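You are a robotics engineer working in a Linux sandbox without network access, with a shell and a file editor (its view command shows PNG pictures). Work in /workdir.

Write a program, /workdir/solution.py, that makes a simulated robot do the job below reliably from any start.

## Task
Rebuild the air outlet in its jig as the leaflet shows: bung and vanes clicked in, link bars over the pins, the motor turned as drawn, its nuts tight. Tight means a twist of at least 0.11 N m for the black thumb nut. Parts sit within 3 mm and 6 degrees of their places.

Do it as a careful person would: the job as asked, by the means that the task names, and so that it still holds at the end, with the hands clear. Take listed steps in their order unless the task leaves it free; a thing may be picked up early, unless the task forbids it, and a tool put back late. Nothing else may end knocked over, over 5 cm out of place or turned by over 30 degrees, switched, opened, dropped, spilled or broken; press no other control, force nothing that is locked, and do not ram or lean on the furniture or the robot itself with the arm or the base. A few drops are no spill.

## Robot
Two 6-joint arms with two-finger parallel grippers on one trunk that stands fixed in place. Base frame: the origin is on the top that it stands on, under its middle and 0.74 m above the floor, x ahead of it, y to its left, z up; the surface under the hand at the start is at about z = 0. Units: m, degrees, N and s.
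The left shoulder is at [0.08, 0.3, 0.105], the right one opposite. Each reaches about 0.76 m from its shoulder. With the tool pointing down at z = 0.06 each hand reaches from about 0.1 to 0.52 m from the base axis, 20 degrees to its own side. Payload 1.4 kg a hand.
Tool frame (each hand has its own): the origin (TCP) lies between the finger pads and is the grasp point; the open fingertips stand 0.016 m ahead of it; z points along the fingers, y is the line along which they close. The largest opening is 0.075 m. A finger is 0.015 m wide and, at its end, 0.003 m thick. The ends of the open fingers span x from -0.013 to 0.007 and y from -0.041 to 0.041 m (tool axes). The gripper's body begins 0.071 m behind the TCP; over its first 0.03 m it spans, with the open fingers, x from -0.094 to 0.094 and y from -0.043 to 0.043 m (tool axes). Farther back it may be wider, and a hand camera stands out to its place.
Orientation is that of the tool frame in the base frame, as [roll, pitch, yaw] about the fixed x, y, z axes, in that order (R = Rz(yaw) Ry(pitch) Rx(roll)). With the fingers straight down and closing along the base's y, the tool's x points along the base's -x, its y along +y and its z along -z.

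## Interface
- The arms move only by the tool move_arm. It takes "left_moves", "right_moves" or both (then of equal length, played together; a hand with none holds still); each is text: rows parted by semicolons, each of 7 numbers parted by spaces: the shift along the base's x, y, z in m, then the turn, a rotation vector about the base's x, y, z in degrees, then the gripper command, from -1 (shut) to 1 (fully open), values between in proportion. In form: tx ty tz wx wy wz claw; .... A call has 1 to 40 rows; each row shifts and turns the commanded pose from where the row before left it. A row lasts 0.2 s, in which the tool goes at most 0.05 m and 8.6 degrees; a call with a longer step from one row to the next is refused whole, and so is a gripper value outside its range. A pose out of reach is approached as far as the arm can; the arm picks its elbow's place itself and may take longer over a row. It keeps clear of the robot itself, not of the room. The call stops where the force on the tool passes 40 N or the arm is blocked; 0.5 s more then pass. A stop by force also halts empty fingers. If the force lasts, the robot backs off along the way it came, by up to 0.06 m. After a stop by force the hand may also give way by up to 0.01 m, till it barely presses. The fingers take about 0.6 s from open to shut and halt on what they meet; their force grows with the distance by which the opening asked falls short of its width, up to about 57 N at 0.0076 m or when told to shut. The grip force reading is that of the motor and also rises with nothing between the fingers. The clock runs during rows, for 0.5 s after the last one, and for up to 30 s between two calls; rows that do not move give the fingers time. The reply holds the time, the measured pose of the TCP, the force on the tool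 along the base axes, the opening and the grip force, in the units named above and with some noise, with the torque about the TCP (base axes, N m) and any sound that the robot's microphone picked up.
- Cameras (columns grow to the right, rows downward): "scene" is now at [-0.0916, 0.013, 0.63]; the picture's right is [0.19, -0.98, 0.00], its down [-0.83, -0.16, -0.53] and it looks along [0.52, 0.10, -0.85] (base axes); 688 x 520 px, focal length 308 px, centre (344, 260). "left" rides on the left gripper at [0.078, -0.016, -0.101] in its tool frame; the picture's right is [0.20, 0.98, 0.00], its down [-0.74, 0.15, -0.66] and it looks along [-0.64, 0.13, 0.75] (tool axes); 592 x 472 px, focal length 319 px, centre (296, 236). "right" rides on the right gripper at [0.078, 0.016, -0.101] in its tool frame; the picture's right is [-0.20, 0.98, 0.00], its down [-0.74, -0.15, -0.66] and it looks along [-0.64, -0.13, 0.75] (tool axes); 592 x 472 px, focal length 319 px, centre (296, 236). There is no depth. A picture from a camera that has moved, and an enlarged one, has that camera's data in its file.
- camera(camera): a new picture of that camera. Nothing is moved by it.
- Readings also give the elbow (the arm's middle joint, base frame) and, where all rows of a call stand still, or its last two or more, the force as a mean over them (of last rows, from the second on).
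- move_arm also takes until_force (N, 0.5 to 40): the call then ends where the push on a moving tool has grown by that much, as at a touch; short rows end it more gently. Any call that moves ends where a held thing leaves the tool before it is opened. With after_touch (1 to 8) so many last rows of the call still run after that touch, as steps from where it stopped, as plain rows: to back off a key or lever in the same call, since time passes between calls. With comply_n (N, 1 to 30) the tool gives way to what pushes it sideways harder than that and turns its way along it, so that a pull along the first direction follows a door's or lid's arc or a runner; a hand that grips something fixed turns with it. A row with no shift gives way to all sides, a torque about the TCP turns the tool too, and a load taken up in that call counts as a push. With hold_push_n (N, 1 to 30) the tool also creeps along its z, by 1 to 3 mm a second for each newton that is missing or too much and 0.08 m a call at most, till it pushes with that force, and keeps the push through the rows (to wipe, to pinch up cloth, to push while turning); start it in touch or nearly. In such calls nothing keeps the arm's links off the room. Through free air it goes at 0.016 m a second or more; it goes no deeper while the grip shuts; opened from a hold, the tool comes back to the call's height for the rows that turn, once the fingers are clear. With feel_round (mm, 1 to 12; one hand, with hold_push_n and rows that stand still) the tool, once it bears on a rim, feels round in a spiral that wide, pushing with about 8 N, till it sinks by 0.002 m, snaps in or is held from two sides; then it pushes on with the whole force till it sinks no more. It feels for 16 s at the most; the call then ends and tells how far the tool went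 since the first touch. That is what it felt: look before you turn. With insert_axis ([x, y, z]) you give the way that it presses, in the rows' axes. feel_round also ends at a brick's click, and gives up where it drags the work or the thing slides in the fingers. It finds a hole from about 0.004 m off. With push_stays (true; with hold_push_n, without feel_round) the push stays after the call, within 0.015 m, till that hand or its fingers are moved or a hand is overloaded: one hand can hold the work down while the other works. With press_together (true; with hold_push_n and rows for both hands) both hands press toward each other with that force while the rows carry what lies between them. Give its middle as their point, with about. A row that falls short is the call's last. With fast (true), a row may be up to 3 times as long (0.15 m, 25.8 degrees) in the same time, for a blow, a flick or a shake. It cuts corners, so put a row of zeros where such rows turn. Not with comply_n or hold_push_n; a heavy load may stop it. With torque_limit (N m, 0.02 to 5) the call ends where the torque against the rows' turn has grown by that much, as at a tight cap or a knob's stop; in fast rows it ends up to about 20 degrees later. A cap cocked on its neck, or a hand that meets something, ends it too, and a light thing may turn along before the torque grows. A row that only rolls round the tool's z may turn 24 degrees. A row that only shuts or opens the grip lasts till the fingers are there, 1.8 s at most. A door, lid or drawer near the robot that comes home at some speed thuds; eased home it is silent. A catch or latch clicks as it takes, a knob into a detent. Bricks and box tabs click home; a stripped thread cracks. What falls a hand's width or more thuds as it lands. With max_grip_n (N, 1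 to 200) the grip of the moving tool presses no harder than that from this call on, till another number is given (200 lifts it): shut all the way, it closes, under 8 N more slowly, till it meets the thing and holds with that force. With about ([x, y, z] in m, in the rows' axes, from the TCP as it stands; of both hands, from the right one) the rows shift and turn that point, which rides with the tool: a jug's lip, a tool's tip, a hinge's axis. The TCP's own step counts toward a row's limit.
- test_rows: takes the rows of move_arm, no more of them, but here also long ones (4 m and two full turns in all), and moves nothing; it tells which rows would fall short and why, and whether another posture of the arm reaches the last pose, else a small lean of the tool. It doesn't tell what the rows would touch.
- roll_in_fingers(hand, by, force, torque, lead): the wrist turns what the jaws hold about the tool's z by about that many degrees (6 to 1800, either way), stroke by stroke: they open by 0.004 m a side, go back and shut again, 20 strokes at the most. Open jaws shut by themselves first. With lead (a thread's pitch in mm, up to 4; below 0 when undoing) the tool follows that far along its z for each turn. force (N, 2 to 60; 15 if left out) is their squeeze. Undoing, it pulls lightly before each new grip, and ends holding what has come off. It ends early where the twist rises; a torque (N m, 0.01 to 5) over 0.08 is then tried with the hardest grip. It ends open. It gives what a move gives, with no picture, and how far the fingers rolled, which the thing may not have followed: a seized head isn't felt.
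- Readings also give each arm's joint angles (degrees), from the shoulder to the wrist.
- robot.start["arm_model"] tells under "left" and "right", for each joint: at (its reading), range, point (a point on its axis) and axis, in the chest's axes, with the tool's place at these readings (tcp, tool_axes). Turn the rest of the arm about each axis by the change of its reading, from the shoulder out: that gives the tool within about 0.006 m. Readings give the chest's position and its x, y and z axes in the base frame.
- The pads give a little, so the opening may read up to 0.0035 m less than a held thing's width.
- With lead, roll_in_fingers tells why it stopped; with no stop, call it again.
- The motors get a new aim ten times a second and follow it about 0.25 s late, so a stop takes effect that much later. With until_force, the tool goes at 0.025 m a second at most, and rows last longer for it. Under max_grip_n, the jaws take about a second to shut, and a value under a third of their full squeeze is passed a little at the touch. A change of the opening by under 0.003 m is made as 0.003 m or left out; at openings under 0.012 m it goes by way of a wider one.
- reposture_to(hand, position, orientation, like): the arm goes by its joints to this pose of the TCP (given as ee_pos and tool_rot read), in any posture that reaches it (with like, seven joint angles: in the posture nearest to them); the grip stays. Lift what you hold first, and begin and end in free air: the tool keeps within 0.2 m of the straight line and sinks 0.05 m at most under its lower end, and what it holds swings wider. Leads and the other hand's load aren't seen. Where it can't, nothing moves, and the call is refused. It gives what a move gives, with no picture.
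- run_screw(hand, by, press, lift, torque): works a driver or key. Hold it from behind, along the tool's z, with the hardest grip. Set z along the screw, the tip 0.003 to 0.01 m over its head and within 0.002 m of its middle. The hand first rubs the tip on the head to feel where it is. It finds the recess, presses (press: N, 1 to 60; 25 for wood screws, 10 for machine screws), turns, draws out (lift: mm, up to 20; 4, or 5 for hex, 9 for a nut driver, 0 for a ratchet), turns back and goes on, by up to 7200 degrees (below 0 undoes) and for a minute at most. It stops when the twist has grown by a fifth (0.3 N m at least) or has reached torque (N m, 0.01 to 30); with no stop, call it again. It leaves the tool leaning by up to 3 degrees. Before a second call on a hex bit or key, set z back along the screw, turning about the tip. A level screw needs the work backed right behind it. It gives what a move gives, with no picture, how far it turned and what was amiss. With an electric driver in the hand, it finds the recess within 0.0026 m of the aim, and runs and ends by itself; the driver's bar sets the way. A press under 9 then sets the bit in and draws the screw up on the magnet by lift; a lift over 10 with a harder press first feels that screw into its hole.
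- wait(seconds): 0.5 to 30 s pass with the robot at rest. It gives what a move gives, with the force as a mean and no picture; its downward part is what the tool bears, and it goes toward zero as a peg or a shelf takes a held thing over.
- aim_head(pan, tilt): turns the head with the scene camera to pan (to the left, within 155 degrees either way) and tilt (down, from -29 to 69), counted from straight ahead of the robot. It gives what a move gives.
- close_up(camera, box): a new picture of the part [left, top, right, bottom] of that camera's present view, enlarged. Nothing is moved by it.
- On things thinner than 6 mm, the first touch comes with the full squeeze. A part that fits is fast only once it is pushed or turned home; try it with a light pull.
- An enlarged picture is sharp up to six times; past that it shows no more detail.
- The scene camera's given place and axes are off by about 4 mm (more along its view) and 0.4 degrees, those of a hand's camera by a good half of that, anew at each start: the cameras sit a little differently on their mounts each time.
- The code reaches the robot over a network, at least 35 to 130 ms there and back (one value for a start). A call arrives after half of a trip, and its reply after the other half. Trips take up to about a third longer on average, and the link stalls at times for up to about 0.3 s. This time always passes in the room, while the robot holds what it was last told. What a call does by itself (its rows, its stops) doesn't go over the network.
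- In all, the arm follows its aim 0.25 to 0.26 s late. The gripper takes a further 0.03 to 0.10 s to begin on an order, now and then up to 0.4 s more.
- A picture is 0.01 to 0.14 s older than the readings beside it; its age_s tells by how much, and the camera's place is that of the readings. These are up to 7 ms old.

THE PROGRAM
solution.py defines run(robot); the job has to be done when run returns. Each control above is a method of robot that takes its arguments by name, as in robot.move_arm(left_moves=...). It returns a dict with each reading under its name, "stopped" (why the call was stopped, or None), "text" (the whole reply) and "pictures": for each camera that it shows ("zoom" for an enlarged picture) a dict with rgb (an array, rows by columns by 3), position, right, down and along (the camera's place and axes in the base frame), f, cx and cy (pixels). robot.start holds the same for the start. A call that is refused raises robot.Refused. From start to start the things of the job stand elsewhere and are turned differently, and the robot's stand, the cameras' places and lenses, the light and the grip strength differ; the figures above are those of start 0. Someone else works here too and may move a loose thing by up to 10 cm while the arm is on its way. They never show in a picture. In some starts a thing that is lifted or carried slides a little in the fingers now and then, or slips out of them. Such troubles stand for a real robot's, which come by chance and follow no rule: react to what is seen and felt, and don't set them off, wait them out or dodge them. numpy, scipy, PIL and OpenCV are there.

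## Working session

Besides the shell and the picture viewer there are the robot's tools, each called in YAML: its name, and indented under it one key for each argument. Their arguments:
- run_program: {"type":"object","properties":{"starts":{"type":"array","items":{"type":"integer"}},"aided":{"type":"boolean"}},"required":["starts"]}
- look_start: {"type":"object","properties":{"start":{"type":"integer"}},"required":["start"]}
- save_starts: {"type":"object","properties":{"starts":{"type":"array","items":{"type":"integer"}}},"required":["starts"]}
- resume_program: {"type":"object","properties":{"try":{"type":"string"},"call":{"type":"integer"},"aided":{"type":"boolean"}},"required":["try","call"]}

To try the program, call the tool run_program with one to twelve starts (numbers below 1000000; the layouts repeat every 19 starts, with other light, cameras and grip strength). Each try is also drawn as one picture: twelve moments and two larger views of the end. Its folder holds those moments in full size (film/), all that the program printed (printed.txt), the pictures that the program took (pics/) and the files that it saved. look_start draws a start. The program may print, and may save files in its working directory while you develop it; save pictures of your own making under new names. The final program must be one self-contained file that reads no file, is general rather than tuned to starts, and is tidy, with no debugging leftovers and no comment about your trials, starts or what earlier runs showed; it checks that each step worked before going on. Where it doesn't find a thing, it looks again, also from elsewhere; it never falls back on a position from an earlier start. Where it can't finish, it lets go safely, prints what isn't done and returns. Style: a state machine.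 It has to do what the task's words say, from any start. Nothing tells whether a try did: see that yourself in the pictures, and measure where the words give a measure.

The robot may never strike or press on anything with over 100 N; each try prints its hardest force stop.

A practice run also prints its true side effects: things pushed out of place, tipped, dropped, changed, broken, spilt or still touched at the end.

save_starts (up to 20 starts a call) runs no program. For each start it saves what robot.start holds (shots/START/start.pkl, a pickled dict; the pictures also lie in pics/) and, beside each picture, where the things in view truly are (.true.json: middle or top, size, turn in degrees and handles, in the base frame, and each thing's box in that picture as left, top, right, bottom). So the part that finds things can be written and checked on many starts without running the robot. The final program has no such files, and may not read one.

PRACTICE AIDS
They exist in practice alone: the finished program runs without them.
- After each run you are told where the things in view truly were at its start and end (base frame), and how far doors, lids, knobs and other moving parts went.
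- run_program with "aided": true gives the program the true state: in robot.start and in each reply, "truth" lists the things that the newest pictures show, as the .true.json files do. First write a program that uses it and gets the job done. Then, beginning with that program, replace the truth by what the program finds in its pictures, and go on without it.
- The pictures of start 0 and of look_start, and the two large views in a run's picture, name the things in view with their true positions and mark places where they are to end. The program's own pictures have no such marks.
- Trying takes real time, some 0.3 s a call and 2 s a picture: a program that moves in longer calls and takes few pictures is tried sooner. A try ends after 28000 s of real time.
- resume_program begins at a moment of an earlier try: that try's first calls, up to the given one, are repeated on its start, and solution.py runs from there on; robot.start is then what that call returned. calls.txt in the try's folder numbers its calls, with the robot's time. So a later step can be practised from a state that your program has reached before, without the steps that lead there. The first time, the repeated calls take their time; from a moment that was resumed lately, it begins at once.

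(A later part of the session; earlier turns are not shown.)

```bash
cd /workdir && cat src/c_models.py src/d_fit.py
```

```text
# ---------------------------------------------------------------- the parts (in mm)
# The frame's axes: origin on the table under its middle, x toward its back wall,
# y toward the drain hole, z up.

DECK = 21.0
SLOTS = (165, 127, 89, 51, -3, -41, -79, -117)
DRAIN = (-13.0, 203.0)
WELL = (0.0, -178.0)
STUDS = (27.0, -27.0)

FRAME_BODY = join([
    box(-43, 43, -225, 225, 5, DECK),
    loft([level(rectangle(32, 43, -140, 225), DECK), level(rectangle(40, 43, -140, 225), 39)]),
    box(-43, -40, -140, 225, DECK, 25),
    box(-40, 34, -140, -137, DECK, 33),
    box(-52.7, 52.7, -253, 253, 0, 5),
    box(-50.4, 50.4, 226.4, 232.4, 5, 14),
    box(-50.4, 50.4, -232.4, -226.4, 5, 14)])
JIG_RIM = join([box(*x, -232, 232, 5, 14) for x in ((-51, -43), (43, 51))]
               + [box(-51, 51, *y, 5, 14) for y in ((-233, -225), (225, 233))])
SLOT_RIMS = [hole(rectangle(-8.5, 8.5, y - 2.5, y + 2.5), DECK) for y in SLOTS]
DRAIN_RIM = hole(circle(7.15, *DRAIN), DECK - 0.5)
WELL_RIM = hole(circle(17.75, *WELL, n=36), DECK - 0.5)
STUD_PINS = [lathe([(2, DECK), (2, 34), (1, 35.2)], x, WELL[1], n=12) for x in STUDS]
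FRAME_LINES = join([
    FRAME_BODY.only(lambda x, y, z: (abs(y) > 224) & (abs(x) < 30) & (z > 3) & (abs(y) != 226.4)),
    FRAME_BODY.only(lambda x, y, z: (z > 38) & (x > 42.5)),
    box(-43, 43, -225, -142, 5, DECK).only(lambda x, y, z: (abs(x) > 42) & (z > 20))]).lines()
FRAME_FACES = FRAME_BODY.mute() + join(SLOT_RIMS + STUD_PINS) + DRAIN_RIM + WELL_RIM + FRAME_LINES
FRAME = Model(
    FRAME_FACES,
    ("white", 6, spots((-30, -15, 15, 26), np.linspace(-218, 218, 10), DECK)),
    ("white", 2, spots((0,), np.add.outer(SLOTS, (-10, 10)).ravel(), DECK)),
    ("hollow", 4, spots((-4, 4), SLOTS, DECK)),
    ("hollow", 1, spots((-8, 8), (WELL[1] - 8, WELL[1] + 8), DECK)),
    ("hollow", 0.7, spots(DRAIN[:1], DRAIN[1:], DECK)),
    ("blue", 1, spots((-30, 0, 30), (-229.4, 229.4), 14)),
    ("table", 3, spots((-70,), np.linspace(-240, 240, 9), 0)),
    ("table|wood", 2, spots((95,), np.linspace(-240, 240, 9), 0)),
    ("table|wood", 3, spots((-30, 0, 30), (-272, 272), 0)))

# A vane's axes: origin under its collar, in the middle of the tongue; x toward its pin.
BLADE = prism(np.array([(22, 3), (24, 8), (24, 40), (6, 40), (2, 52), (-8, 56), (-22, 52), (-30, 40),
                        (-32, 30), (-26, 12), (-12, 3)], float), -1.6, 1.6).at(turn(EX, 90 * DEG))
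PIN = 17.9
VANE_BODY = join([BLADE, prism(rounded(13.85, 5.9, 2.8), 0, 2.9), lathe([(3.4, 37), (3.4, 40)], PIN, n=12),
                  lathe([(1.8, 40), (1.8, 51), (0.3, 54)], PIN, n=12)])
TONGUE = loft([level(rectangle(-x, x, -y, y), z)
               for x, y, z in ((7.1, 1.1, -10.4), (8.25, 2.25, -8), (8.25, 2.25, 0))])
VANE = Model(VANE_BODY + TONGUE, ("black|grey", 1, dots(VANE_BODY, 60)))

# A link bar lies along its y.  The motor's ears lie along its x, its plug on its -y side.
BAR_BODY = box(-6, 6, -65, 65, 0, 8)
BAR = Model(BAR_BODY + join(hole(rounded(2.7, 2.7, 2, 0, y), 8) for y in (-57, -19, 19, 57)),
            ("teal", 1, dots(BAR_BODY, 60)))

EAR = 12.4
PLUG = box(-7.9, 7.9, -23.3, -15, 12.4, 21.3)
EARS = join(box(*sorted((16 * k, 33 * k)), -6.1, 6.1, 11, EAR) + hole(rounded(2.65, 2.65, 2, 27 * k), EAR)
            for k in (1, -1))
MOTOR = Model(
    join([lathe([(16.15, 0), (17.45, 1.7), (17.45, 21), (16.75, 22)], n=36), PLUG, EARS,
          hole(rectangle(-4, 4, -9, 13), 22, dark=False)]),
    ("blue", 2, spots((-5, 0, 5), (-21.5, -19), 21.4)),
    ("metal", 2, spots((-12, -7, 7, 12), (-10, 0, 10), 22)),
    ("metal", 1, spots((-31, -21, 21, 31), (-4, 4), EAR)),
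    ("table|wood", 1, spots((-28, 28), (-20, 20), 6)))

# The bung and a nut stand on their origin, as they do when fitted.
BUNG_BODY = join([lathe([(5.5, 0), (7, 2.5), (7, 10.6)]), lathe([(11, 10.6), (11, 13.6)]),
                  lathe([(8, 13.6), (8, 25), (7, 26)])])
BUNG = Model(BUNG_BODY, ("red", 1, dots(BUNG_BODY, 60)))
SLEEVE, HEAD = lathe([(5.5, 0), (5.5, 12)]), lathe([(8.95, 12), (8.95, 23)])
NUT = Model(SLEEVE + HEAD + hole(circle(2.25, n=12), 23),
            ("brass", 1, dots(lathe([(5.5, 0), (5.5, 8)]), 30)), ("black|grey", 1, dots(HEAD, 40)))

# The wooden boards that the parts come on, and the leaflet, which leans back.
HOLDERS = [shift(0, y * MM, 20 * MM) for y in (60, 20, -20, -60)]
RACK_BODY = box(-30, 30, -85, 85, 0, 8) + join(box(-13.8, 13.8, -7.8, 7.8, -12, 0).mute().at(t) for t in HOLDERS)
RACK = Model(RACK_BODY, ("wood", 3, spots((-24, 0, 24), (-78, -40, 0, 40, 78), 8)), rim(30, 85))
RAIL_SEATS = [shift(x * MM, 0, 17 * MM) for x in (-25, 25)]
RAILS = Model(box(-50, 50, -75, 75, 0, 8) + join(box(-45, 45, y - 5, y + 5, 8, 17) for y in (-40, 40)),
              ("wood|teal", 3, spots((-44, 0, 44), (-68, -20, 20, 68), 8)), rim(50, 75),
              ("teal", 1, spots((-25, 25), (-50, 0, 50), 25)))
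COLLAR = (29.1, -31.2)
TRAY = Model(join([box(-55.4, 55.4, -75, 75, 0, 8), lathe([(12.1, 8), (12.1, 19.7)], *COLLAR),
                   hole(circle(7.4, *COLLAR), 19.7)]
                  + [lathe([(1.6, 8), (1.6, 15)], -32, y, n=8).mute() for y in (0, -48)]),
             ("wood", 3, spots((-48, -16, 16, 48), (-68, -23, 23, 68), 8)), rim(55, 75))
LEAN = shift(z=3 * MM) @ turn(EY, -60 * DEG)
LEAFLET = Model(box(0, 297, -210, 210, -1, 0).at(LEAN) + box(60, 160, -210, 210, 0, 100).mute(),
                ("white", 3, tuple(p @ LEAN[:3, :3].T for p in
                                   spots((15, 90, 170, 240), np.linspace(-195, 195, 7), 2))),
                ("table", 2, spots((-18,), np.linspace(-200, 200, 9), 0)),
                ("table", 1, spots((10, 30), (-235, 235), 0)))

# A finger from its root to its tip: z, the near and far x, and the inner and outer y.
FINGER = [(-42, 6.7, -55, 2.3, 19.3), (-25, 6.5, -40.1, 1.4, 12.35), (-11.6, 6.75, -26.9, 0.27, 6.65),
          (4, 6.3, -14.6, -0.15, 4.4), (14.5, 6.1, -4.75, -0.1, 2.5), (16, 2.5, -4.5, 0.5, 2)]


def fingers(gap):
    """The gripper as its own camera sees it, in tool axes."""
    half = gap / MM / 2
    shape = box(-94, 14, -50, 50, -120, -59).mute()
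    for side in (1, -1):
        shape += loft([level(rectangle(far, near, *sorted((side * (half + a), side * (half + b)))), z)
                       for z, near, far, a, b in FINGER]).only(lambda x, y, z: z > -38)
        shape += hull([(x, side * (half + y), z) for z, near, far, outer in
                       ((-41, 7, -56, 20), (-52, 8, -94, 28), (-70, 8, -94, 28))
                       for x in (near, far) for y in (2, outer)])
    return shape



# Balls (x, y, z, radius) that cover the left arm's links when it stands upright, and its gripper.
LINK_BALLS = [
    [(0, 0, 35, 52), (20, 0, 105, 56)],
    [(20, 0, 165, 42), (20, 0, 220, 38), (20, 0, 275, 42), (20, 0, 325, 52), (20, 0, 369, 64)],
    [(-45, 0, 400, 62), (-40, 0, 480, 40), (-40, 0, 545, 40), (-40, 0, 614, 48)],
    [(-75, 0, 650, 38), (-90, 0, 688, 42)],
    [(-40, 0, 688, 40), (-40, -35, 688, 38)]]
GRIPPER_BALLS = [(x, y, -80, 23) for x in (-75, -43, -10) for y in (-29, 0, 29)] + [
    (-44, 0, -108, 38), (5, 0, -112, 20), (40, -8, -112, 20), (84, -16, -108, 29)]
BASE_PLATE = box(-36, 36, -100, 100, 0, 8)
MAST_BALLS = np.array([(0, 0, 20, 55), (0, 0, 65, 48)] + [(-k * 13, 0, 75 + k * 38, 30) for k in range(1, 13)]) * MM

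# The robot turns an arm aside before it enters these balls round the mast and the arms' feet.
GUARD_BALLS = np.r_[MAST_BALLS + (0, 0, 0, 15 * MM), MAST_BALLS[:1] + (0, 0, 0, 24 * MM),
                    np.array([(60, foot + y, 44, 53) for foot in (-300, 300) for y in range(-80, 81, 40)]) * MM]


def finger_balls(gap):
    """Balls (m) that fill both fingers, in tool axes."""
    table = np.array(FINGER[:-1])
    table = np.r_[[(-56, 8, -94, 2, 28)], table]
    balls = []
    for z, n in ((14.7, 3), (9.5, 3), (4, 4), (-4, 4), (-12, 4), (-25, 4), (-39, 4), (-54, 4)):
        near, far, inner, outer = (np.interp(z, table[:, 0], column) for column in table.T[1:])
        r = (outer - inner) / 2
        balls += [(x, side * (gap / MM / 2 + inner + r), z, r)
                  for x in np.linspace(near - r, far + r, n) for side in (1, -1)]
    return np.array(balls) * MM


FINGER_BALLS = finger_balls(0)

# ------------------------------------------------------------------ pictures, fitting

# The ranges of lightness, blueness and greenness (logarithms) that make up each colour.
TABLE_TINT = (0.0, 0.42, 0.03)
COLOURS = {
    "table": ((-1.2, 0.25, -0.1), (0.7, 0.75, 0.15)),
    "white": ((0.1, -0.3, -0.1), (3.0, 0.22, 0.12)),
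    "metal": ((-1.3, -0.35, -0.1), (3.0, 0.3, 0.12)),
    "hollow": ((-5.0, -0.4, -0.2), (0.05, 0.6, 0.2)),
    "black": ((-5.0, -0.45, -0.2), (-0.7, 0.6, 0.2)),
    "grey": ((-1.2, -0.2, -0.08), (0.0, 0.2, 0.08)),
    "wood": ((-2.2, -1.2, -0.07), (0.9, -0.35, 0.25)),
    "brass": ((-2.0, -3.0, 0.22), (1.2, -0.6, 1.5)),
    "red": ((-2.5, -3.0, -2.0), (1.0, -0.5, -0.22)),
    "teal": ((-1.6, 0.45, 0.25), (1.0, 2.0, 1.0)),
    "blue": ((-1.6, 0.75, -0.15), (0.8, 2.0, 0.2))}
UNSEEN = 0.35


class Picture:
    """A camera's picture.  Points are given in the camera's axes: right, down, along."""

    def __init__(self, data):
        self.rgb = np.asarray(data["rgb"])
        self.f = float(data["f"])
        self.centre = np.array([data["cx"], data["cy"]], float) - 0.5
        self.size = np.array(self.rgb.shape[1::-1])
        self.pose = pose(data["position"], square(np.transpose([data[k] for k in ("right", "down", "along")])))
        self.smooth = cv2.GaussianBlur(self.rgb.astype(np.float32), (0, 0), 0.7)
        r, g, b = np.log(self.smooth + 4).transpose(2, 0, 1)
        self.tints = np.stack([(r + g + b) / 3, b - r, g - (r + b) / 2], 2)
        self.cover = Shape()
        self.covered, self.blind = np.zeros((2,) + self.rgb.shape[:2], np.uint8)
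        self.maps = {}

    def cast(self):
        """How the table's tint in this picture differs from its usual one."""
        light, blue, green = tints = self.tints[::3, ::3].reshape(-1, 3).T
        table = (blue > 0.25) & (blue < 0.8) & (abs(green) < 0.15) & (light > 3.7)
        return np.median(tints[:, table], 1) - TABLE_TINT if table.sum() > 200 else np.array([4.4, 0, 0])

    def mask(self, shape, grow=0):
        """Leaves the colours of a known shape out of account."""
        for triangle in shape.triangles[(shape.triangles[..., 2] > 0.01).all(1)]:
            corners = np.clip(self.project(triangle), -9e3, 9e3).astype(np.int32)
            cv2.fillConvexPoly(self.covered, corners, 1)
            if grow:
                cv2.polylines(self.covered, [corners], True, 1, 1 + int(2 * grow * self.f / triangle[:, 2].max()))
        self.maps = {key: image for key, image in self.maps.items() if key == "edges"}

    def hide(self, shape):
        """Notes something that stands in the view."""
        self.cover += shape.mute()
        self.mask(shape)

    def hide_balls(self, middles, radii):
        """Notes balls (base axes) that stand in front of all else."""
        for middle, r in zip(apply(inv(self.pose), middles), radii):
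            if middle[2] > 1.3 * r:
                way = unit(middle)
                across = unit(np.cross(way, EY + 0.01))
                ring = middle + circle(r, n=12) @ np.array([across, np.cross(way, across)])
                cv2.fillConvexPoly(self.blind, np.clip(self.project(ring), -9e3, 9e3).astype(np.int32), 1)
        self.covered |= self.blind

    def colour(self, name, blur=0):
        """How well each pixel has a colour, from 0 to 1."""
        if (name, blur) not in self.maps:
            if blur:
                image = cv2.GaussianBlur(self.colour(name), (0, 0), blur)
            elif "|" in name:
                image = np.max([self.colour(part) for part in name.split("|")], 0)
            else:
                low, high = np.array(COLOURS[name], np.float32)
                inside = np.minimum(self.tints - low, high - self.tints) / np.float32((0.25, 0.12, 0.08))
                image = np.where(self.covered, np.float32(UNSEEN), np.clip(inside + 0.5, 0, 1).prod(2))
            self.maps[name, blur] = image
        return self.maps[name, blur]

    def edges(self):
        """For eight directions across an edge, each pixel's distance from the nearest such edge."""
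        if "edges" not in self.maps:
            light = self.smooth.mean(2, keepdims=True)
            image = cv2.GaussianBlur(light + 1.7 * (self.smooth - light), (0, 0), 0.8)
            gx, gy = (cv2.Sobel(image, -1, *way) / (6.4 + 0.16 * light) for way in ((1, 0), (0, 1)))
            xx, xy, yy = ((a * b).mean(2) for a, b in ((gx, gx), (gx, gy), (gy, gy)))
            angle = np.arctan2(2 * xy, xx - yy) / 2
            size = np.sqrt(np.hypot(2 * xy, xx - yy))
            size = 100 * np.minimum(size / max(0.35, 2.2 * np.median(size[::4, ::4])), 300)
            found = cv2.Canny((size * np.cos(angle)).astype(np.int16), (size * np.sin(angle)).astype(np.int16),
                              100, 200, L2gradient=True) > 0
            apart = [np.abs((angle * 8 / np.pi - k + 4) % 8 - 4) for k in range(8)]
            self.maps["edges"] = np.array([cv2.distanceTransform(np.uint8(~found | (a > 1.1)), cv2.DIST_L2, 3)
                                           for a in apart])
        return self.maps["edges"]

    def project(self, points):
        return self.centre + self.f * points[..., :2] / np.maximum(points[..., 2:], 1e-3)

    def ray(self, pixels):
        xy = (np.asarray(pixels, float) - self.centre) / self.f
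        return np.concatenate([xy, np.ones_like(xy[..., :1])], -1)

    def shows(self, pixels, margin=0):
        return np.all((pixels >= margin) & (pixels <= self.size - 1 - margin), -1)

    def sees(self, points, obstacles):
        """Which points are in the picture with nothing in front of them."""
        pixels = self.project(points)
        u, v = np.clip(pixels, 0, self.size - 1).astype(int).T
        return (self.shows(pixels) & (self.blind[v, u] == 0)
                & ~hidden(points, (self.cover + (obstacles or Shape())).triangles))

    def sample(self, pixels, image=None):
        grid = np.ascontiguousarray(pixels, np.float32).reshape(len(pixels), -1, 2)
        out = cv2.remap(self.smooth if image is None else image, grid, None, cv2.INTER_LINEAR,
                        borderMode=cv2.BORDER_REPLICATE)
        return out.reshape(pixels.shape[:-1] + (-1,))


def hidden(points, triangles, slack=0.35 * MM):
    """Which points lie behind one of the triangles, all in camera axes."""
    a, b, c = triangles.transpose(1, 0, 2)
    normal = np.cross(b - a, c - a)
    depth = np.sum(normal * a, 1)
    front = depth < 0
    a, b, c, normal, depth = a[front], b[front], c[front], normal[front], depth[front]
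    inside = points @ normal.T - depth < -slack * np.linalg.norm(normal, axis=1)
    for p, q in ((a, b), (b, c), (c, a)):
        inside &= points @ np.cross(p, q).T <= 0
    return inside.any(1)


class Outline:
    """Points along those edges of a shape that a picture should show."""

    def __init__(self, shape, placed, picture, obstacles=None, step=6.0, most=450):
        seen = shape.at(placed)
        facing = np.einsum("nkj,nj->nk", seen.normals, -unit(seen.ends.mean(1))) > 0
        sharp = np.sum(seen.normals[:, 0] * seen.normals[:, 1], 1) < 0.8
        rim = shape.shade > 0
        use = (facing[:, 0] != facing[:, 1]) | (facing.all(1) & sharp)
        edge = np.flatnonzero(np.where(rim, facing[:, 0], use))
        fine = 1.5 * np.median(np.abs(seen.ends[..., 2])) / picture.f
        length = np.linalg.norm(np.diff(seen.ends[edge], axis=1)[:, 0], axis=1)
        count = np.clip(length / fine, 1, 400).astype(int)
        share = np.concatenate([(np.arange(n) + 0.5) / n for n in count] + [[]])
        piece = np.repeat(1.0 / count, count)
        edge = np.repeat(edge, count)
        along = seen.ends[edge, 1] - seen.ends[edge, 0]
        points = seen.ends[edge, 0] + share[:, None] * along
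        pixels = picture.project(points)
        run = picture.project(points + along * piece[:, None]) - pixels
        length = np.linalg.norm(run, axis=1) * (picture.shows(pixels, 4) & (points[:, 2] > 0.02))
        step = max(step, length.sum() / (1.6 * most))
        keep = np.flatnonzero(np.diff(np.floor(np.cumsum(length) / step), prepend=0))
        keep = keep[picture.sees(points[keep], seen + (obstacles or Shape()))]
        self.edge, self.share, self.step = edge[keep], share[keep], step
        self.pixels = pixels[keep]
        self.points = apply(inv(placed), points[keep])
        self.across = unit(run[keep])[:, ::-1] * (1, -1)
        outward = seen.normals[self.edge].sum(1)
        outward = picture.project(points[keep] + 1e-4 * outward) - self.pixels
        is_rim = rim[self.edge]
        side = np.where(is_rim, 1.0, np.sign(np.sum(outward * self.across, 1)) + 1e-9)
        self.across *= np.sign(side)[:, None]
        self.border = is_rim | (facing[self.edge, 0] != facing[self.edge, 1])
        self.dark = shape.shade[self.edge] == 2

    def search(self, picture, reach, choices=4):
        """Finds the steps in colour across the outline: their offsets and strengths."""
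        s = np.arange(-reach - 2, reach + 3.0)
        along = self.across[:, ::-1] * (1, -1)
        line = self.pixels[:, None] + s[:, None] * self.across[:, None]
        colour = np.mean([picture.sample(line + k * along[:, None]) for k in (-2, -1, 0, 1, 2)], 0)
        slope = (colour[:, 2:] - colour[:, :-2]) / 2
        brighter = slope.mean(2)
        size = np.sqrt(brighter ** 2 + 3 * slope.var(2))
        a, b, c = size[:, :-2], size[:, 1:-1], size[:, 2:]
        peak = (b >= a) & (b > c)
        where = s[2:-2] + 0.5 * (a - c) / np.where(peak, a - 2 * b + c, -1)
        contrast = b / (0.8 + 0.02 * colour[:, 2:-2].mean(2))
        strength = peak * contrast ** 2 / (contrast ** 2 + 4) * (contrast > 0.7)
        wrong = self.dark[:, None] & (brighter[:, 1:-1] > 0.5 * b)
        strength = strength * np.where(wrong, 0.1, 1.0) * (1 + 0.1 * np.log1p(contrast))
        best = np.argsort(-strength, 1)[:, :choices]
        return np.take_along_axis(where, best, 1), np.take_along_axis(strength, best, 1)


class Fit:
    """Where a shape is in camera axes, how sure that is, and how much of it was seen."""

    def __init__(self, placed, covariance, support, count):
        self.pose, self.covariance, self.support, self.count = placed, covariance, support, count


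def fit_shape(shape, picture, placed, doubt, obstacles, reach, prior):
    """Moves a shape from a first pose till its edges lie on the picture's, sought so many pixels off.

    doubt is the covariance, along and about the shape's own axes, of its distance from the prior pose.
    """
    stiff = np.linalg.inv(doubt)
    for span in reach:
        outline = Outline(shape, placed, picture, obstacles)
        if len(outline.edge) < 6:
            return Fit(placed, doubt, 0.0, 0)
        seen, across = apply(placed, outline.points), outline.across
        pull = np.c_[across, -np.sum(across * seen[:, :2], 1) / seen[:, 2]] * picture.f / seen[:, 2:] @ placed[:3, :3]
        rows = np.c_[pull, np.cross(outline.points, pull)]
        offsets, strengths = outline.search(picture, span)
        away, move = as_six(inv(prior) @ placed), np.zeros(6)
        for width in np.geomspace(0.6 * span, max(0.7, 0.15 * span), 10):
            miss = offsets - (rows @ move)[:, None]
            weight = strengths * np.exp(-0.5 * (miss / width) ** 2)
            weight /= weight.sum(1, keepdims=True) + 0.25
            total = weight.sum(1) / (2 + width ** 2)
            info = rows.T @ (rows * total[:, None]) + stiff
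            aim = (weight * offsets).sum(1) / (2 + width ** 2)
            move = np.linalg.solve(info, rows.T @ aim - stiff @ away)
        placed = placed @ offset(move)
        met = ((np.abs(offsets - (rows @ move)[:, None]) < 1.3) & (strengths > 0.25)).any(1)
    return Fit(placed, np.linalg.inv(info), met[outline.border].sum() / max(outline.border.sum(), 1), met.sum())


def colour_scores(model, picture, poses, blur=0):
    """How well a model's colours match the picture at each of many poses."""
    total = 0
    for name, weight, (points, normals) in model.patches:
        seen = points @ poses[:, :3, :3].swapaxes(1, 2) + poses[:, None, :3, 3]
        facing = np.clip(-3 * np.sum(normals @ poses[:, :3, :3].swapaxes(1, 2) * unit(seen), 2), 0, 1)
        pixels = picture.project(seen)
        match = np.where(picture.shows(pixels), picture.sample(pixels, picture.colour(name, blur))[..., 0], UNSEEN)
        total = total + weight * (np.sum(match * facing, 1) + UNSEEN / 4) / (facing.sum(1) + 1 / 4)
    return total / sum(patch[1] for patch in model.patches)


def edge_scores(outline, picture, poses, blur):
    """How near an outline lies to the picture's edges at each of many poses."""
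    pixels = picture.project(outline.points @ poses[:, :3, :3].swapaxes(1, 2) + poses[:, None, :3, 3])
    u, v = np.clip(pixels + 0.5, 0, picture.size - 1).astype(int).transpose(2, 0, 1)
    way = np.round(np.arctan2(*outline.across.T[::-1]) * 8 / np.pi).astype(int) % 8
    near = 1 / (1 + np.square(picture.edges()[way, v, u] / blur))
    return np.where(picture.shows(pixels), near, UNSEEN).sum(1) / (len(way) + 1)


def search(model, picture, guess, doubt, obstacles=None, tries=1000, wanted=4):
    """Random search round a guess for a few different poses whose edges and colours match."""
    root = np.linalg.cholesky(doubt)
    outline = Outline(model.shape, guess, picture, obstacles, 3, 110)
    if len(outline.points) < 6:
        return guess[None]

    def moved(draws):
        moves = draws @ root.T
        poses = np.tile(np.eye(4), (len(draws), 1, 1))
        poses[:, :3, 3], poses[:, :3, :3] = moves[:, :3], Rotation.from_rotvec(moves[:, 3:]).as_matrix()
        return guess @ poses

    slides = np.array([picture.project(apply(t, outline.points)) - outline.pixels for t in moved(0.01 * np.eye(6))])
    slides = 100 * slides.reshape(6, -1) / np.sqrt(len(outline.points))
    strengths, ways = np.linalg.eigh(slides @ slides.T)
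    strengths = np.sqrt(np.abs(strengths)) + 1e-6
    parents, width = np.zeros((1, 6)), 1.3 * strengths.max()
    while True:
        draws = RANDOM.standard_normal((tries, 6)) * np.minimum(width / strengths, 1.3 if len(parents) == 1 else 0.5)
        draws = parents[np.arange(tries) % len(parents)] + draws @ ways.T
        draws[:len(parents)] = parents
        poses = moved(draws)
        scores = (edge_scores(outline, picture, poses, 1 + 0.2 * width) - 0.004 * np.sum(draws ** 2, 1)
                  + 0.5 * colour_scores(model, picture, poses, 2 ** round(np.log2(0.5 + 0.2 * width)) // 1))
        order, best = np.argsort(-scores), []
        while len(order) and len(best) < (wanted if width < 1.5 else 14):
            best.append(order[0])
            order = order[np.linalg.norm((draws[order] - draws[order[0]]) @ slides, axis=1) > 2 + 0.5 * width]
        if width < 1.5:
            return poses[best][scores[best] > scores.max() - 0.15]
        parents, width = draws[best], 0.45 * width


def locate(model, picture, guess, doubt, obstacles=None, tries=1000):
    """The best fit of a model near a guess."""
    fits = [fit_shape(model.shape, picture, start, doubt, obstacles, (5, 3), guess)
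            for start in search(model, picture, guess, doubt, obstacles, tries)]
    for fit in fits:
        fit.colour = colour_scores(model, picture, fit.pose[None])[0]
        away = as_six(inv(guess) @ fit.pose)
        fit.merit = fit.support + 0.5 * fit.colour - 0.003 * away @ np.linalg.solve(doubt, away)
    return max(fits, key=lambda fit: fit.merit)


def fit_frame(model, picture, guess, doubt, obstacles):
    """The best fit of the frame.  It has many edges alike, so a fit far from the guess counts less."""
    def fitted(start, reach):
        fit = fit_shape(model.shape, picture, start, 4 * doubt + spread(2, 2, 2, 1, 1, 1), obstacles, reach, guess)
        away = as_six(inv(guess) @ fit.pose)
        fit.merit = fit.support - min(0.003 * away @ np.linalg.solve(doubt + fit.covariance, away), 0.25)
        return fit

    fits = [fitted(guess, (10, 6, 4, 3))]
    if fits[0].merit < 0.82 or np.trace(doubt[:3, :3]) > (5 * MM) ** 2:
        fits += [fitted(locate(model, picture, guess, wider, obstacles, 2500).pose, (4, 3))
                 for wider in (doubt + spread(2, 2, 2, 0.7, 0.7, 0.7), 2 * doubt)]
    return max(fits, key=lambda fit: fit.merit)


def scan(model, picture, rest, allowed, tries=3000, wanted=4):
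    """Poses (base axes) at which a model's colours match, anywhere in a picture.

    rest is the model's pose but for its place on the table and its turn about the vertical.
    """
    name, _, (anchors, _) = model.patches[0]
    anchors = apply(rest, anchors)
    size = np.ptp(apply(rest, model.shape.ends.reshape(-1, 3))[:, :2], axis=0).max()
    origin, to_camera = picture.pose[:3, 3], inv(picture.pose)

    def hits(pixels, z):
        rays = picture.ray(pixels) @ picture.pose[:3, :3].T
        return origin + rays * ((z - origin[2]) / np.minimum(rays[:, 2], -1e-3))[:, None]

    key = picture.colour(name)[::2, ::2] * (picture.covered[::2, ::2] == 0)
    v, u = np.nonzero(key > 0.4)
    points = hits(2 * np.c_[u, v], anchors[:, 2].mean())
    keep = allowed(points)
    if keep.sum() < 4:
        return []
    u, v, depth = u[keep], v[keep], apply(to_camera, points[keep])[:, 2]
    scale = picture.f / np.median(depth)
    crowd = cv2.blur(key, (int(size * scale * 1.2) + 1,) * 2)
    weight = (1.001 - crowd[v, u]) ** 4 * cv2.blur(key, (3, 3))[v, u] ** 2 * depth ** 2
    k = RANDOM.choice(len(u), tries, p=weight / weight.sum())
    yaw, anchor = RANDOM.uniform(-np.pi, np.pi, tries), RANDOM.choice(anchors, tries)
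    place = (hits(2 * np.c_[u[k], v[k]], anchor[:, 2]) @ (1, 1j, 0)) - anchor @ (1, 1j, 0) * np.exp(1j * yaw)
    for width in size * np.array([0.12, 0.05, 0.02, 0.01]):
        poses = flat_pose(place.real, place.imag, 0, yaw) @ rest
        scores = colour_scores(model, picture, to_camera @ poses, 2 ** round(np.log2(0.5 + 0.15 * width * scale)) // 1)
        order, best = np.argsort(-scores * allowed(poses[:, :3, 3])), []
        while len(order) and len(best) < 6 * wanted:
            best.append(order[0])
            order = order[(abs(place[order] - place[order[0]]) > 0.35 * size)
                          | (abs(wrap(yaw[order] - yaw[order[0]])) > 50 * DEG)]
        noise = RANDOM.standard_normal((3, tries // 3)) * width * (np.arange(tries // 3) >= len(best))
        place, yaw = (np.resize(x[best], tries // 3) for x in (place, yaw))
        place, yaw = place + noise[0] + 1j * noise[1], yaw + 3 * noise[2] / size
    return [(scores[k], poses[k]) for k in best]
```

```bash
cd /workdir && cat src/e_arm.py src/f_kinds.py
```

```text
# ----------------------------------------------------------------------------- arms

class Setback(Exception):
    """Something did not go as it should."""


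class Stopped(Setback):
    """The robot ended a move early."""


class Chain:
    """Kinematics of one arm.  The methods take any number of postures at once."""

    USED = [0, 1, 3, 4, 5, 6]
    JOINTS = np.array([(0, 0, 0), (20, 0, 105), (20, 0, 369), (-40, 0, 614), (-40, 0, 688), (-40, 0, 688)]) * MM
    WRIST = np.array([-44, 0, -166.3]) * MM

    def __init__(self, start, side, foot=np.eye(4), tip=np.eye(4)):
        model = start["arm_model"][side]
        self.sign = 1 if side == "left" else -1
        self.range = np.radians(model["range"])[self.USED]
        self.foot = shift(*np.round(model["point"][0][:2], 3)) @ foot
        self.points = apply(self.foot, self.JOINTS)
        self.axes = np.array([-self.sign * EZ, EY, EY, EY, -self.sign * EX, EY]) @ self.foot[:3, :3].T
        self.upright = self.foot @ pose(self.JOINTS[5], rot(self.sign * EX * 90 * DEG)) @ pose(-self.WRIST) @ tip
        self.twists = np.zeros((6, 4, 4))
        self.twists[:, :3, :3] = np.cross(np.eye(3), self.axes[:, None])
        self.twists[:, :3, 3] = np.cross(self.points, self.axes)

    def links(self, q):
        """How each link has moved from the upright posture."""
        angle = np.asarray(q)[..., None, None]
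        t = np.eye(4) + np.sin(angle) * self.twists + (1 - np.cos(angle)) * (self.twists @ self.twists)
        for k in range(1, 6):
            t[..., k, :, :] = t[..., k - 1, :, :] @ t[..., k, :, :]
        return t

    def tool(self, q):
        return self.links(q)[..., 5, :, :] @ self.upright

    def joints(self, links):
        return np.einsum("...kij,kj->...ki", links[..., :3, :3], self.points) + links[..., :3, 3]

    def jacobian(self, q):
        links = self.links(q)
        tool = links[..., 5, :, :] @ self.upright
        axes = np.einsum("...kij,kj->...ki", links[..., :3, :3], self.axes)
        swing = np.cross(axes, tool[..., None, :3, 3] - self.joints(links))
        return tool, np.concatenate([swing, axes], -1).swapaxes(-1, -2)

    def balls(self, q, gap, load=np.zeros((0, 4))):
        """Middles and radii of the balls that cover the arm, its gripper and a load (balls in tool axes)."""
        links = self.links(q)
        frames = [links[..., k, :, :] @ self.foot for k in range(5)] + [links[..., 5, :, :] @ self.upright]
        groups = [np.multiply(g, (MM, MM * self.sign, MM, MM)) for g in LINK_BALLS + [GRIPPER_BALLS]]
        groups += [FINGER_BALLS, load]
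        middles = [g[:, :3] @ t[..., :3, :3].swapaxes(-1, -2) + t[..., None, :3, 3]
                   for g, t in zip(groups, frames + frames[-1:] * 2)]
        middles[6] += np.multiply.outer(gap, np.sign(FINGER_BALLS[:, 1:2]) / 2) * frames[5][..., None, :3, 1]
        return np.concatenate(middles, -2), np.concatenate(groups)[:, 3]

    def solve(self, goals):
        """Joint angles for tool poses, elbow up, and how far they keep from their limits."""
        moved = inv(self.foot) @ goals @ inv(self.upright) @ self.foot
        x, y, z = np.moveaxis(moved[..., :3, :3] @ self.JOINTS[5] + moved[..., :3, 3], -1, 0)
        bearing = np.arctan2(y, x)
        c, s = np.cos(bearing)[..., None], np.sin(bearing)[..., None]
        first, second, third = np.moveaxis(moved[..., :3, :3], -2, 0) * -self.sign
        first, second = c * first + s * second, c * second - s * first
        pitch = np.arctan2(first[..., 1], third[..., 1])
        sway = np.arccos(np.clip(-self.sign * second[..., 1], -1, 1))
        roll = np.arctan2(second[..., 0], -second[..., 2])
        shoulder, elbow, knuckle, wrist = self.JOINTS[1:5] @ (1, 0, 1j)
        upper, fore = elbow - shoulder, knuckle - elbow
        reach = np.hypot(x, y) + 1j * z - (wrist - knuckle) * np.exp(-1j * pitch) - shoulder
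        cosine = (abs(reach) ** 2 - abs(upper) ** 2 - abs(fore) ** 2) / abs(2 * upper * fore)
        bend = np.angle(fore / upper) + np.arccos(np.clip(cosine, -1, 1))
        lean = np.angle((upper + fore * np.exp(-1j * bend)) / reach)
        q = np.stack([-self.sign * bearing, lean, bend, wrap(pitch - lean - bend), sway, roll], -1)
        room = np.minimum(q - self.range[:, 0], self.range[:, 1] - q).min(-1)
        return q, np.minimum(room, 2 * (0.96 - cosine))


class Calibration:
    """How an arm differs from its readings, learnt from its camera's views of the frame.

    The unknowns, six each: the place of its foot, that of its tip, the joints' offsets,
    their sag, which grows with the tool's lever, and a rest that fades as the arm moves on.
    """

    PLAY = np.array([0.19, 0.07, 0.07, 0.07, 0.16, 0.08]) * DEG
    REST = 0.16 * DEG
    NOISE = spread(0.05, 0.05, 0.05, 0.02, 0.02, 0.02)

    def __init__(self, start, side):
        self.start, self.side = start, side
        self.chain = Chain(start, side)
        self.foot = self.chain.foot
        self.x = np.zeros(30)
        self.doubt = block_diag(spread(11, 11, 7, 0.7, 0.7, 0.9), spread(0.5, 0.5, 0.5, 0.2, 0.2, 0.2),
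                                *(np.eye(6) * v ** 2 for v in (2 * DEG, 1.5 * DEG, self.REST)))
        self.slack = np.zeros(6)

    def error(self, q, slack):
        offsets, sag, rest = self.x[12:].reshape(3, 6)
        return offsets + sag * self.chain.jacobian(q)[1][..., 2, :] + rest - self.PLAY * slack

    def moved(self, by):
        self.slack = np.clip(self.slack + by / self.PLAY, -1, 1)
        kept = np.exp(-np.abs(by).max() / (30 * DEG))
        self.x[24:] *= kept
        self.doubt[24:] *= kept
        self.doubt[:, 24:] *= kept
        self.doubt[24:, 24:] += np.eye(6) * (1 - kept ** 2) * self.REST ** 2

    def expect(self, q, mount, thing):
        """A thing's pose in the camera's axes, and how it changes with the unknowns."""
        def motion(origin):
            return adjoint(inv(thing) @ origin)

        tool, jacobian = self.chain.jacobian(q + self.error(q, self.slack))
        joints = motion(pose(tool[:3, 3])) @ jacobian
        return inv(tool @ mount) @ thing, -np.hstack([motion(self.foot), motion(tool), joints,
                                                      joints * jacobian[2], joints])

    def observe(self, q, mount, frame, fit):
        noise, before = fit.covariance + self.NOISE, self.x
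        for _ in range(3):
            seen, slope = self.expect(q, mount, frame)
            gain = self.doubt @ slope.T @ np.linalg.inv(slope @ self.doubt @ slope.T + noise)
            self.x = before + gain @ (as_six(inv(seen) @ fit.pose) + slope @ (self.x - before))
            self.chain = Chain(self.start, self.side, offset(self.x[:6]), offset(self.x[6:12]))
        self.chain.range += np.clip(self.x[12:18, None], (0, -np.inf), (np.inf, 0))
        self.doubt = self.doubt - gain @ slope @ self.doubt
        self.doubt = (self.doubt + self.doubt.T) / 2


class Arm:
    """One arm: what it reads, what it was last told, and how its joints trail that.

    A joint comes to rest a dead band short of its aim, so each aim is set that much
    ahead of the angle wanted.  The band and a bias are learnt from every free move.
    Tool poses given to or by an arm are true ones, as far as the calibration knows.
    """

    BAND = np.array([0.5, 1.1, 1.0, 1.5, 1.15, 0.95]) * DEG
    STIFFNESS = np.array([80, 80, 80, 10, 10, 10])

    def __init__(self, robot, side):
        self.robot, self.side = robot, side
        self.motors, self.calibration = Chain(robot.start, side), Calibration(robot.start, side)
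        self.q, self.claw = np.radians(robot.start[side + "_joint angles"])[Chain.USED], 1.0
        self.lag = np.c_[np.zeros(6), self.BAND]
        self.lag_doubt = np.eye(2) * (self.BAND[:, None, None] * 0.4) ** 2
        self.clicked, self.trail, self.mishaps = False, [], []
        self.take(robot.start)
        self.aim = self.motors.tool(self.q)

    def take(self, reply):
        """Takes the readings; the finer ones of the tool's place sharpen the angles."""
        q = np.radians(reply[self.side + "_joint angles"])[Chain.USED]
        tool, jacobian = self.motors.jacobian(q)
        swing, miss = jacobian[:3], reply[self.side + "_ee_pos"] - tool[:3, 3]
        self.set_angles(q + swing.T @ np.linalg.solve(swing @ swing.T + 0.02 * np.eye(3), miss))
        self.gap = reply[self.side + "_finger_gap"]
        self.torque = np.array(reply[self.side + "_wrist_torque"])
        self.clicked |= any(word in str(reply.get("heard")) for word in ("snap", "click"))
        self.reply = reply

    def set_angles(self, q):
        self.calibration.moved(q - self.q)
        self.q = q

    @property
    def chain(self):
        return self.calibration.chain

    def true_angles(self):
        return self.q + self.calibration.error(self.q, self.calibration.slack)

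    def tool(self):
        return self.chain.tool(self.true_angles())

    def balls(self):
        return self.chain.balls(self.true_angles(), self.gap)

    def postures(self, tools):
        path, room = self.chain.solve(np.array(tools))
        if room.min() < 0:
            raise Setback("the %s arm does not reach there" % self.side)
        return path

    def steer(self, goal, step=6 * MM, **options):
        """Moves the tool along a straight line."""
        first = self.tool()
        move, twist = goal[:3, 3] - first[:3, 3], rotvec(goal @ inv(first))
        n = int(max(np.linalg.norm(move) / step, np.linalg.norm(twist) * 0.2 / step)) + 1
        self.follow(self.postures([pose(first[:3, 3] + s * move, rot(s * twist) @ first[:3, :3])
                                   for s in np.arange(1, n + 1) / n]), **options)

    def approach(self, goal, run_up, distance, angle, tries=3):
        """Steers to a pose.  Joints stick in small moves, so a miss is mended with a new run-up."""
        for k in range(tries):
            if close_to(self.tool(), goal, distance, angle):
                break
            if np.linalg.norm(goal[:3, 3] - self.tool()[:3, 3]) < 0.6 * np.linalg.norm(run_up) or k:
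                self.steer(pose(-run_up) @ goal)
            self.steer(goal)

    def travel(self, way):
        """Goes from posture to posture, slowing down at each."""
        path = []
        for a, b in zip(way, way[1:]):
            tips = self.chain.tool(np.linspace(a, b, 6))[:, :3, 3]
            length = np.linalg.norm(np.diff(tips, axis=0), axis=1).sum()
            s = np.linspace(0, 1, int(max(length / 0.022, np.abs(b - a).max() / (5 * DEG))) + 3)[1:, None]
            path += list(a + (b - a) * (s - 0.11 * np.sin(2 * np.pi * s)))
        self.follow(np.array(path), rest=3)

    def send(self, aims, **options):
        """Moves the aim through some poses, in rows that are rounded as the robot rounds them."""
        rows = []
        for aim in aims:
            move, twist = aim[:3, 3] - self.aim[:3, 3], rotvec(aim @ inv(self.aim)) / DEG
            n = int(max(np.linalg.norm(move) / 0.048, np.linalg.norm(twist) / 8.3)) + 1
            row = np.r_[(move / n).round(4), (twist / n).round(2), self.claw]
            rows += [" ".join("%.4f" % v for v in row)] * n
            self.aim = pose(self.aim[:3, 3] + n * row[:3], rot(n * row[3:6] * DEG) @ self.aim[:3, :3])
        for k in range(0, len(rows), 40):
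            self.take(self.robot.move_arm(**{self.side + "_moves": ";".join(rows[k:k + 40])}, **options))
            trouble = self.reply["stopped"] or ("out of reach" in self.reply["text"] and "a pose is out of reach")
            if trouble:
                self.reset_aim()
                raise Stopped(trouble)

    def reset_aim(self):
        """Sets the aim to where the tool is; after a stop of either arm it is no longer known."""
        self.aim = self.motors.tool(self.q)
        with suppress(self.robot.Refused):
            self.take(self.robot.reposture_to(
                hand=self.side, position=self.aim[:3, 3].tolist(), like=self.reply[self.side + "_joint angles"],
                orientation=Rotation.from_matrix(self.aim[:3, :3]).as_euler("xyz", degrees=True).tolist()))
        self.lag[:, 0] = 0

    def give(self, q, force, point):
        """How far the aims have to lead the joints for a force (N) at a point."""
        tool, jacobian = self.chain.jacobian(q)
        return jacobian.T @ np.r_[force, np.cross(point - tool[:3, 3], force)] / self.STIFFNESS

    def follow(self, path, rest=2, free=True, give=0, **options):
        """Goes through true postures, with all joints starting and arriving together."""
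        begin = self.true_angles()
        steps = np.diff(np.vstack([begin, path]), axis=0)
        ways = np.clip(steps * min(len(steps), 4) / (0.12 * DEG), -1, 1) ** 3
        slack = self.calibration.slack + (ways - self.calibration.slack) * np.abs(ways)
        angles = path - self.calibration.error(self.q + path - begin, slack)
        leads = self.lag[:, 0] + self.lag[:, 1] * ways + give
        aims = np.vstack([self.q + leads[0], angles + leads] + [angles[-1] + leads[-1]] * rest)
        aims = np.clip(aims, *(self.motors.range + (0.01, -0.01)).T)
        before = self.q
        self.send(self.motors.tool(aims), **options)
        if free and np.abs(angles[-1] - self.q).max() > 4 * DEG:
            self.mishaps.append(path[-1])
            self.reset_aim()
        elif free:
            last_leg = np.abs(np.sum(steps * (np.cumprod((steps * steps[-1] > 0)[::-1], 0)[::-1]), 0))
            self.learn(aims[-1], ways[-1], np.minimum(last_leg, np.abs(self.q - before) + last_leg / 2),
                       np.abs(steps).sum(0))

    def press(self, goal, force, point=None):
        """Leans on something: aims as far past a tool pose as gives a force (N) at a point."""
        wanted = self.postures(goal)
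        give = self.give(wanted, force, goal[:3, 3] if point is None else point)
        ways = np.linalg.lstsq(self.chain.jacobian(wanted)[1], np.r_[unit(force), 0, 0, 0], rcond=0.01)[0] * 2 * MM
        lead = self.lag[:, 0] + self.lag[:, 1] * np.clip(ways / (0.12 * DEG), -1, 1) ** 3
        aim = self.motors.tool(self.q + wanted - self.true_angles() + give + lead)
        self.send([self.aim @ offset(as_six(inv(self.aim) @ aim) * s) for s in (1 / 3, 2 / 3, 1, 1)])

    def learn(self, aim, ways, last_leg, travel):
        for j in range(6):
            doubt, h = self.lag_doubt[j], np.array([1.0, ways[j]])
            doubt += np.diag([0.02, 0.015]) * self.BAND[j] ** 2 * min(travel[j] / (5 * DEG) + 0.15, 1.5)
            if abs(ways[j]) == 1 and last_leg[j] > 0.15 * DEG:
                noise = (0.1 * self.BAND[j]) ** 2 * (1 + (0.5 * DEG / last_leg[j]) ** 2)
                miss = aim[j] - self.q[j] - h @ self.lag[j]
                gain = doubt @ h / max(h @ doubt @ h + noise, (miss / 3) ** 2)
                self.lag[j] += gain * miss
                doubt -= np.outer(gain, h @ doubt)
        self.lag[:, 1] = np.clip(self.lag[:, 1], 0.3 * self.BAND, 2.2 * self.BAND)

    def grip(self, gap, **options):
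        """Sets the fingers.  If something keeps them from opening, they are not left to bear on it."""
        self.claw = float(np.clip(2 * gap / OPEN - 1, -1, 1))
        self.send([self.aim] * 2, **options)
        if 5 * MM < self.gap < min(gap, OPEN) - 3.5 * MM:
            self.grip(self.gap - 2.5 * MM)


class Eye:
    """A camera.  On a hand, its true place follows from the calibration and from its fingers."""

    def __init__(self, robot, name, arm=None):
        self.robot, self.name, self.arm = robot, name, arm
        self.whole = Picture(robot.start["pictures"][name])
        self.cast = self.whole.cast()
        if arm:
            self.mount = self.told_mount = inv(arm.motors.tool(arm.q)) @ self.whole.pose
            self.whole.mask(fingers(0.04).at(inv(self.mount)), 5 * MM)

    def pose(self):
        return self.arm.tool() @ self.mount if self.arm else self.whole.pose

    def look(self, points=None, most=4.0):
        """A new picture, enlarged so far that it just holds the points (base axes)."""
        size = self.whole.size
        if points is not None:
            pixels = np.clip(self.whole.project(apply(inv(self.pose()), points)), 0, size)
            low, high = pixels.min(0), pixels.max(0)
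            half = size / 2 * max(np.max((high - low) / size), 1 / most)
            middle = np.clip((low + high) / 2, half, size - half)
        if points is None or half[0] > 0.45 * size[0]:
            picture = Picture(self.robot.camera(camera=self.name)["pictures"][self.name])
        else:
            frame = [int(v) for v in np.r_[middle - half, middle + half]]
            picture = Picture(self.robot.close_up(camera=self.name, box=frame)["pictures"]["zoom"])
        picture.tints -= np.float32(self.cast)
        if self.arm:
            self.arm.set_angles(self.arm.motors.solve(picture.pose @ inv(self.told_mount))[0])
            picture.pose = self.pose()
            picture.hide(fingers(self.arm.gap).at(inv(self.mount)))
        return picture

    def find_mount(self):
        """Finds where the camera sits from its view of the open fingers."""
        shape, told = fingers(self.arm.gap), inv(self.told_mount)
        picture = self.look(apply(self.arm.tool(), np.array([(0, -52, 22), (0, 52, 22), (0, 0, -20)]) * MM))
        picture.cover = Shape()
        doubt = spread(2.5, 2.5, 2.5, 0.25, 0.25, 0.25)
        fits = [fit_shape(shape, picture, told @ shift(*start), doubt, None, (20, 12, 8, 4, 3), told)
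                for start in 3 * MM * np.vstack([(0, 0, 0), np.eye(3), -np.eye(3)])]
        fit = max(fits, key=lambda f: f.support)
        if fit.support > 0.6:
            self.mount = inv(fit.pose)
        return fit.support > 0.6

    def find_frame(self, picture, model, frame, obstacles):
        """Fits the frame in a picture just taken and, if it fits, learns from that."""
        calibration = self.arm.calibration
        guess, slope = calibration.expect(self.arm.q, self.mount, frame)
        fit = fit_frame(model, picture, guess, slope @ calibration.doubt @ slope.T + calibration.NOISE, obstacles)
        if fit.merit < 0.6 or fit.count < 80:
            return False
        calibration.observe(self.arm.q, self.mount, frame, fit)
        picture.pose = self.pose()
        return True


# ----------------------------------------------------- kinds of things, ways to hold them

def hand(point, yaw=0.0, tilt=0.0):
    """A tool pose that points down, but for a tilt ahead about the line along which it closes."""
    return pose(point, rot(EZ * yaw) @ rot(-EY * tilt) @ np.diag([-1.0, 1.0, -1.0]))


class Grasp:
    """The pads meet at a point of the part, some depth ahead of the TCP (mm, degrees)."""

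    def __init__(self, point, depth, yaw, tilt, width, cost, roll=0, flat=True):
        self.width, self.cost, self.flat = width * MM, cost, flat
        self.pads = pose(np.multiply(point, MM)) @ turn(EX, roll * DEG) @ hand((0, 0, 0), yaw * DEG, tilt * DEG)
        self.pose = self.pads @ shift(z=-depth * MM)
        self.opening = np.clip(self.width + 18 * MM, 34 * MM, OPEN)

    def spares(self, shape):
        """Whether the shut fingers keep off a shape of the part."""
        balls = finger_balls(self.width)
        return shape.distance(apply(self.pose, balls[:, :3]), balls[:, 3]).min() > 1 * MM


class Kind:
    """What is known beforehand of a kind of thing.

    downs: the ways in which it can lie, the usual one first.  turns: how many turns about
    its z look alike.  entry: how far over its seat it first meets the work.  push: the most
    that it is pushed home with (N).  plain: the share of its outline that a good view shows.
    askew: by how many degrees it may seem to lean when it lies flat.
    """

    def __init__(self, name, model, count, downs=(-EZ,), turns=1, grasps=(), entry=0.0, push=0, clicks=False,
                 plain=0.76, askew=6):
        self.name, self.model, self.count, self.push, self.clicks, self.plain = name, model, count, push, clicks, plain
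        self.grasps, self.entry, self.round, self.askew = list(grasps), entry * MM, turns > 2, askew * DEG
        self.symmetries = flat_pose(0, 0, 0, np.arange(turns) * 2 * np.pi / turns)
        corners = model.shape.triangles.reshape(-1, 3)
        self.corners = corners[ConvexHull(corners).vertices]
        self.dots = np.r_[dots(model.shape, 50)[0], self.corners[::len(self.corners) // 16 + 1]]
        self.middle, self.size = (corners.min(0) + corners.max(0)) / 2, np.ptp(corners, axis=0).max()
        self.rests = []
        for down in unit(downs):
            axis = EY if abs(down[2]) > 0.99 else unit(np.cross(down, -EZ))
            rest = turn(axis, np.arccos(-down[2]))
            self.rests.append(shift(*-apply(rest, self.middle)[:2], -apply(rest, self.corners)[:, 2].min()) @ rest)

    def squared(self, placed):
        """The pose of a round thing spun till its y is level."""
        return placed @ turn(EZ, np.arctan2(placed[2, 1], placed[2, 0])) if self.round else placed

    def sits(self, placed, seat, distance, angle):
        """Whether a pose is near a seat, in any of the turns that look alike."""
        if self.round:
            placed = placed @ turn(EZ, -yaw_of(inv(seat) @ placed))
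        return any(close_to(placed @ alike, seat, distance, angle) for alike in self.symmetries)

    def laid(self, placed):
        """The pose turned into one of the ways to lie, if it is nearly in one."""
        for rest in self.rests:
            up = self.squared(placed)[:3, :3] @ rest[2, :3]
            if up[2] > np.cos(self.askew):
                middle = apply(placed, self.middle)
                return pose(middle, rot(np.cross(up, EZ))) @ pose(-middle) @ placed
        return placed

    def doubt(self, placed, *values):
        """Covariance in own axes of errors of the middle along and about the base's axes (mm, degrees)."""
        change = adjoint(pose(self.middle))
        return change @ spread(*values, of=placed) @ change.T

    def around(self, placed, margin):
        """Points that enclose the thing with a margin."""
        ways = np.r_[np.eye(3), -np.eye(3)]
        return (apply(placed, self.corners)[:, None] + margin * ways).reshape(-1, 3)


def loaded_rack(holders):
    vanes = [("black|grey", 2, dots(join(BLADE.at(t) for t in holders), 60))] if holders else []
    return Model(RACK.shape + join(VANE_BODY.at(t) for t in holders), *RACK.patches, *vanes)


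TILTS = list(range(-180, 180, 15))
FRAMES = Kind("frame", FRAME, 1)
LEAFLETS = Kind("leaflet", LEAFLET, 1)
RACKS = Kind("vane board", loaded_rack(HOLDERS), 2)
RAIL_BOARDS = Kind("link board", RAILS, 1, turns=2)
TRAYS = Kind("motor board", TRAY, 1)
BUNGS = Kind("bung", BUNG, 1, (-EZ, (-4, 0, 1), (-2, 0, -1), EZ), 24,
             [Grasp((0, 0, 21 + 2 * abs(np.sin(t * DEG))), 11, 0, t, 16, abs(t - 7.5) / 30, flat=False) for t in TILTS],
             10.6, 33, True)
VANES = Kind("vane", VANE, 8, ((0, 14, 1), (0, -14, 1)), 1,
             [Grasp((-4, 0, 39), 7, yaw, t, 3.2, abs(t - 12) / 25 + yaw / 180)
              for yaw in (0, 180) for t in range(-20, 51, 5)], 10.4, 29, True)
BARS = Kind("link bar", BAR, 2, (-EZ,), 2,
            [Grasp((0, y, 5.5 + abs(t) / 25), 12, -90, t, 12, abs(t - 5) / 30 + abs(y - 3) / 25)
             for y in (3, -35, 41) for t in range(-25, 46, 10)], 14, 13, plain=0.92, askew=20)
MOTORS = Kind("motor", MOTOR, 1, (-EZ, EZ), 1,
              [Grasp((0, -2.9, 19.5), 11, yaw, t, 40.7, abs(t) / 30) for yaw in (0, 180) for t in range(-24, 41, 8)]
              + [grasp for yaw in range(0, 360, 12) for t in range(-24, 41, 8)
                 if (grasp := Grasp((0, 0, 19.5), 11, yaw, t, 35, 1 + abs(t) / 30, flat=False)).spares(PLUG + EARS)],
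              14.2, 9, plain=0.6)
NUTS = Kind("nut", NUT, 2, (-EX, EZ, -EZ), 24,
            [Grasp((0, 0, 18.5), 11, 0, t, 18, 0, flat=False) for t in TILTS + [-48, -51, -54, -67, 132, 129, 126, 113]]
            + [Grasp((0, 0, 11.5), 11, 0, t, 23, 2, roll) for roll in (90, -90) for t in (0, 7.5)], 9.3, 5)
BOARD_KINDS = (RACKS, RAIL_BOARDS, TRAYS)
KINDS = (FRAMES, LEAFLETS, *BOARD_KINDS, BARS, MOTORS, BUNGS, NUTS, VANES)

# The leaflet's steps, in their order: what goes where in the frame's axes.
# A nut is put on where its thread begins, and wound down from there.
THREAD = 3.5
LEAFLET_STEPS = (
    [("drain bung", BUNGS, shift(*np.r_[DRAIN, DECK - 10.6] * MM))]
    + [("vane %d" % (k + 1), VANES, shift(0, y * MM, DECK * MM)) for k, y in enumerate(SLOTS)]
    + [("link bar %d" % (k + 1), BARS, shift(PIN * MM, np.mean(SLOTS[4 * k:4 * k + 4]) * MM, (DECK + 40) * MM))
       for k in (0, 1)]
    + [("motor", MOTORS, shift(*np.r_[WELL, DECK - 11] * MM))]
    + [("nut %d" % (k + 1), NUTS, shift(x * MM, WELL[1] * MM, (DECK + EAR - 11 + THREAD) * MM))
       for k, x in enumerate(STUDS)])
```

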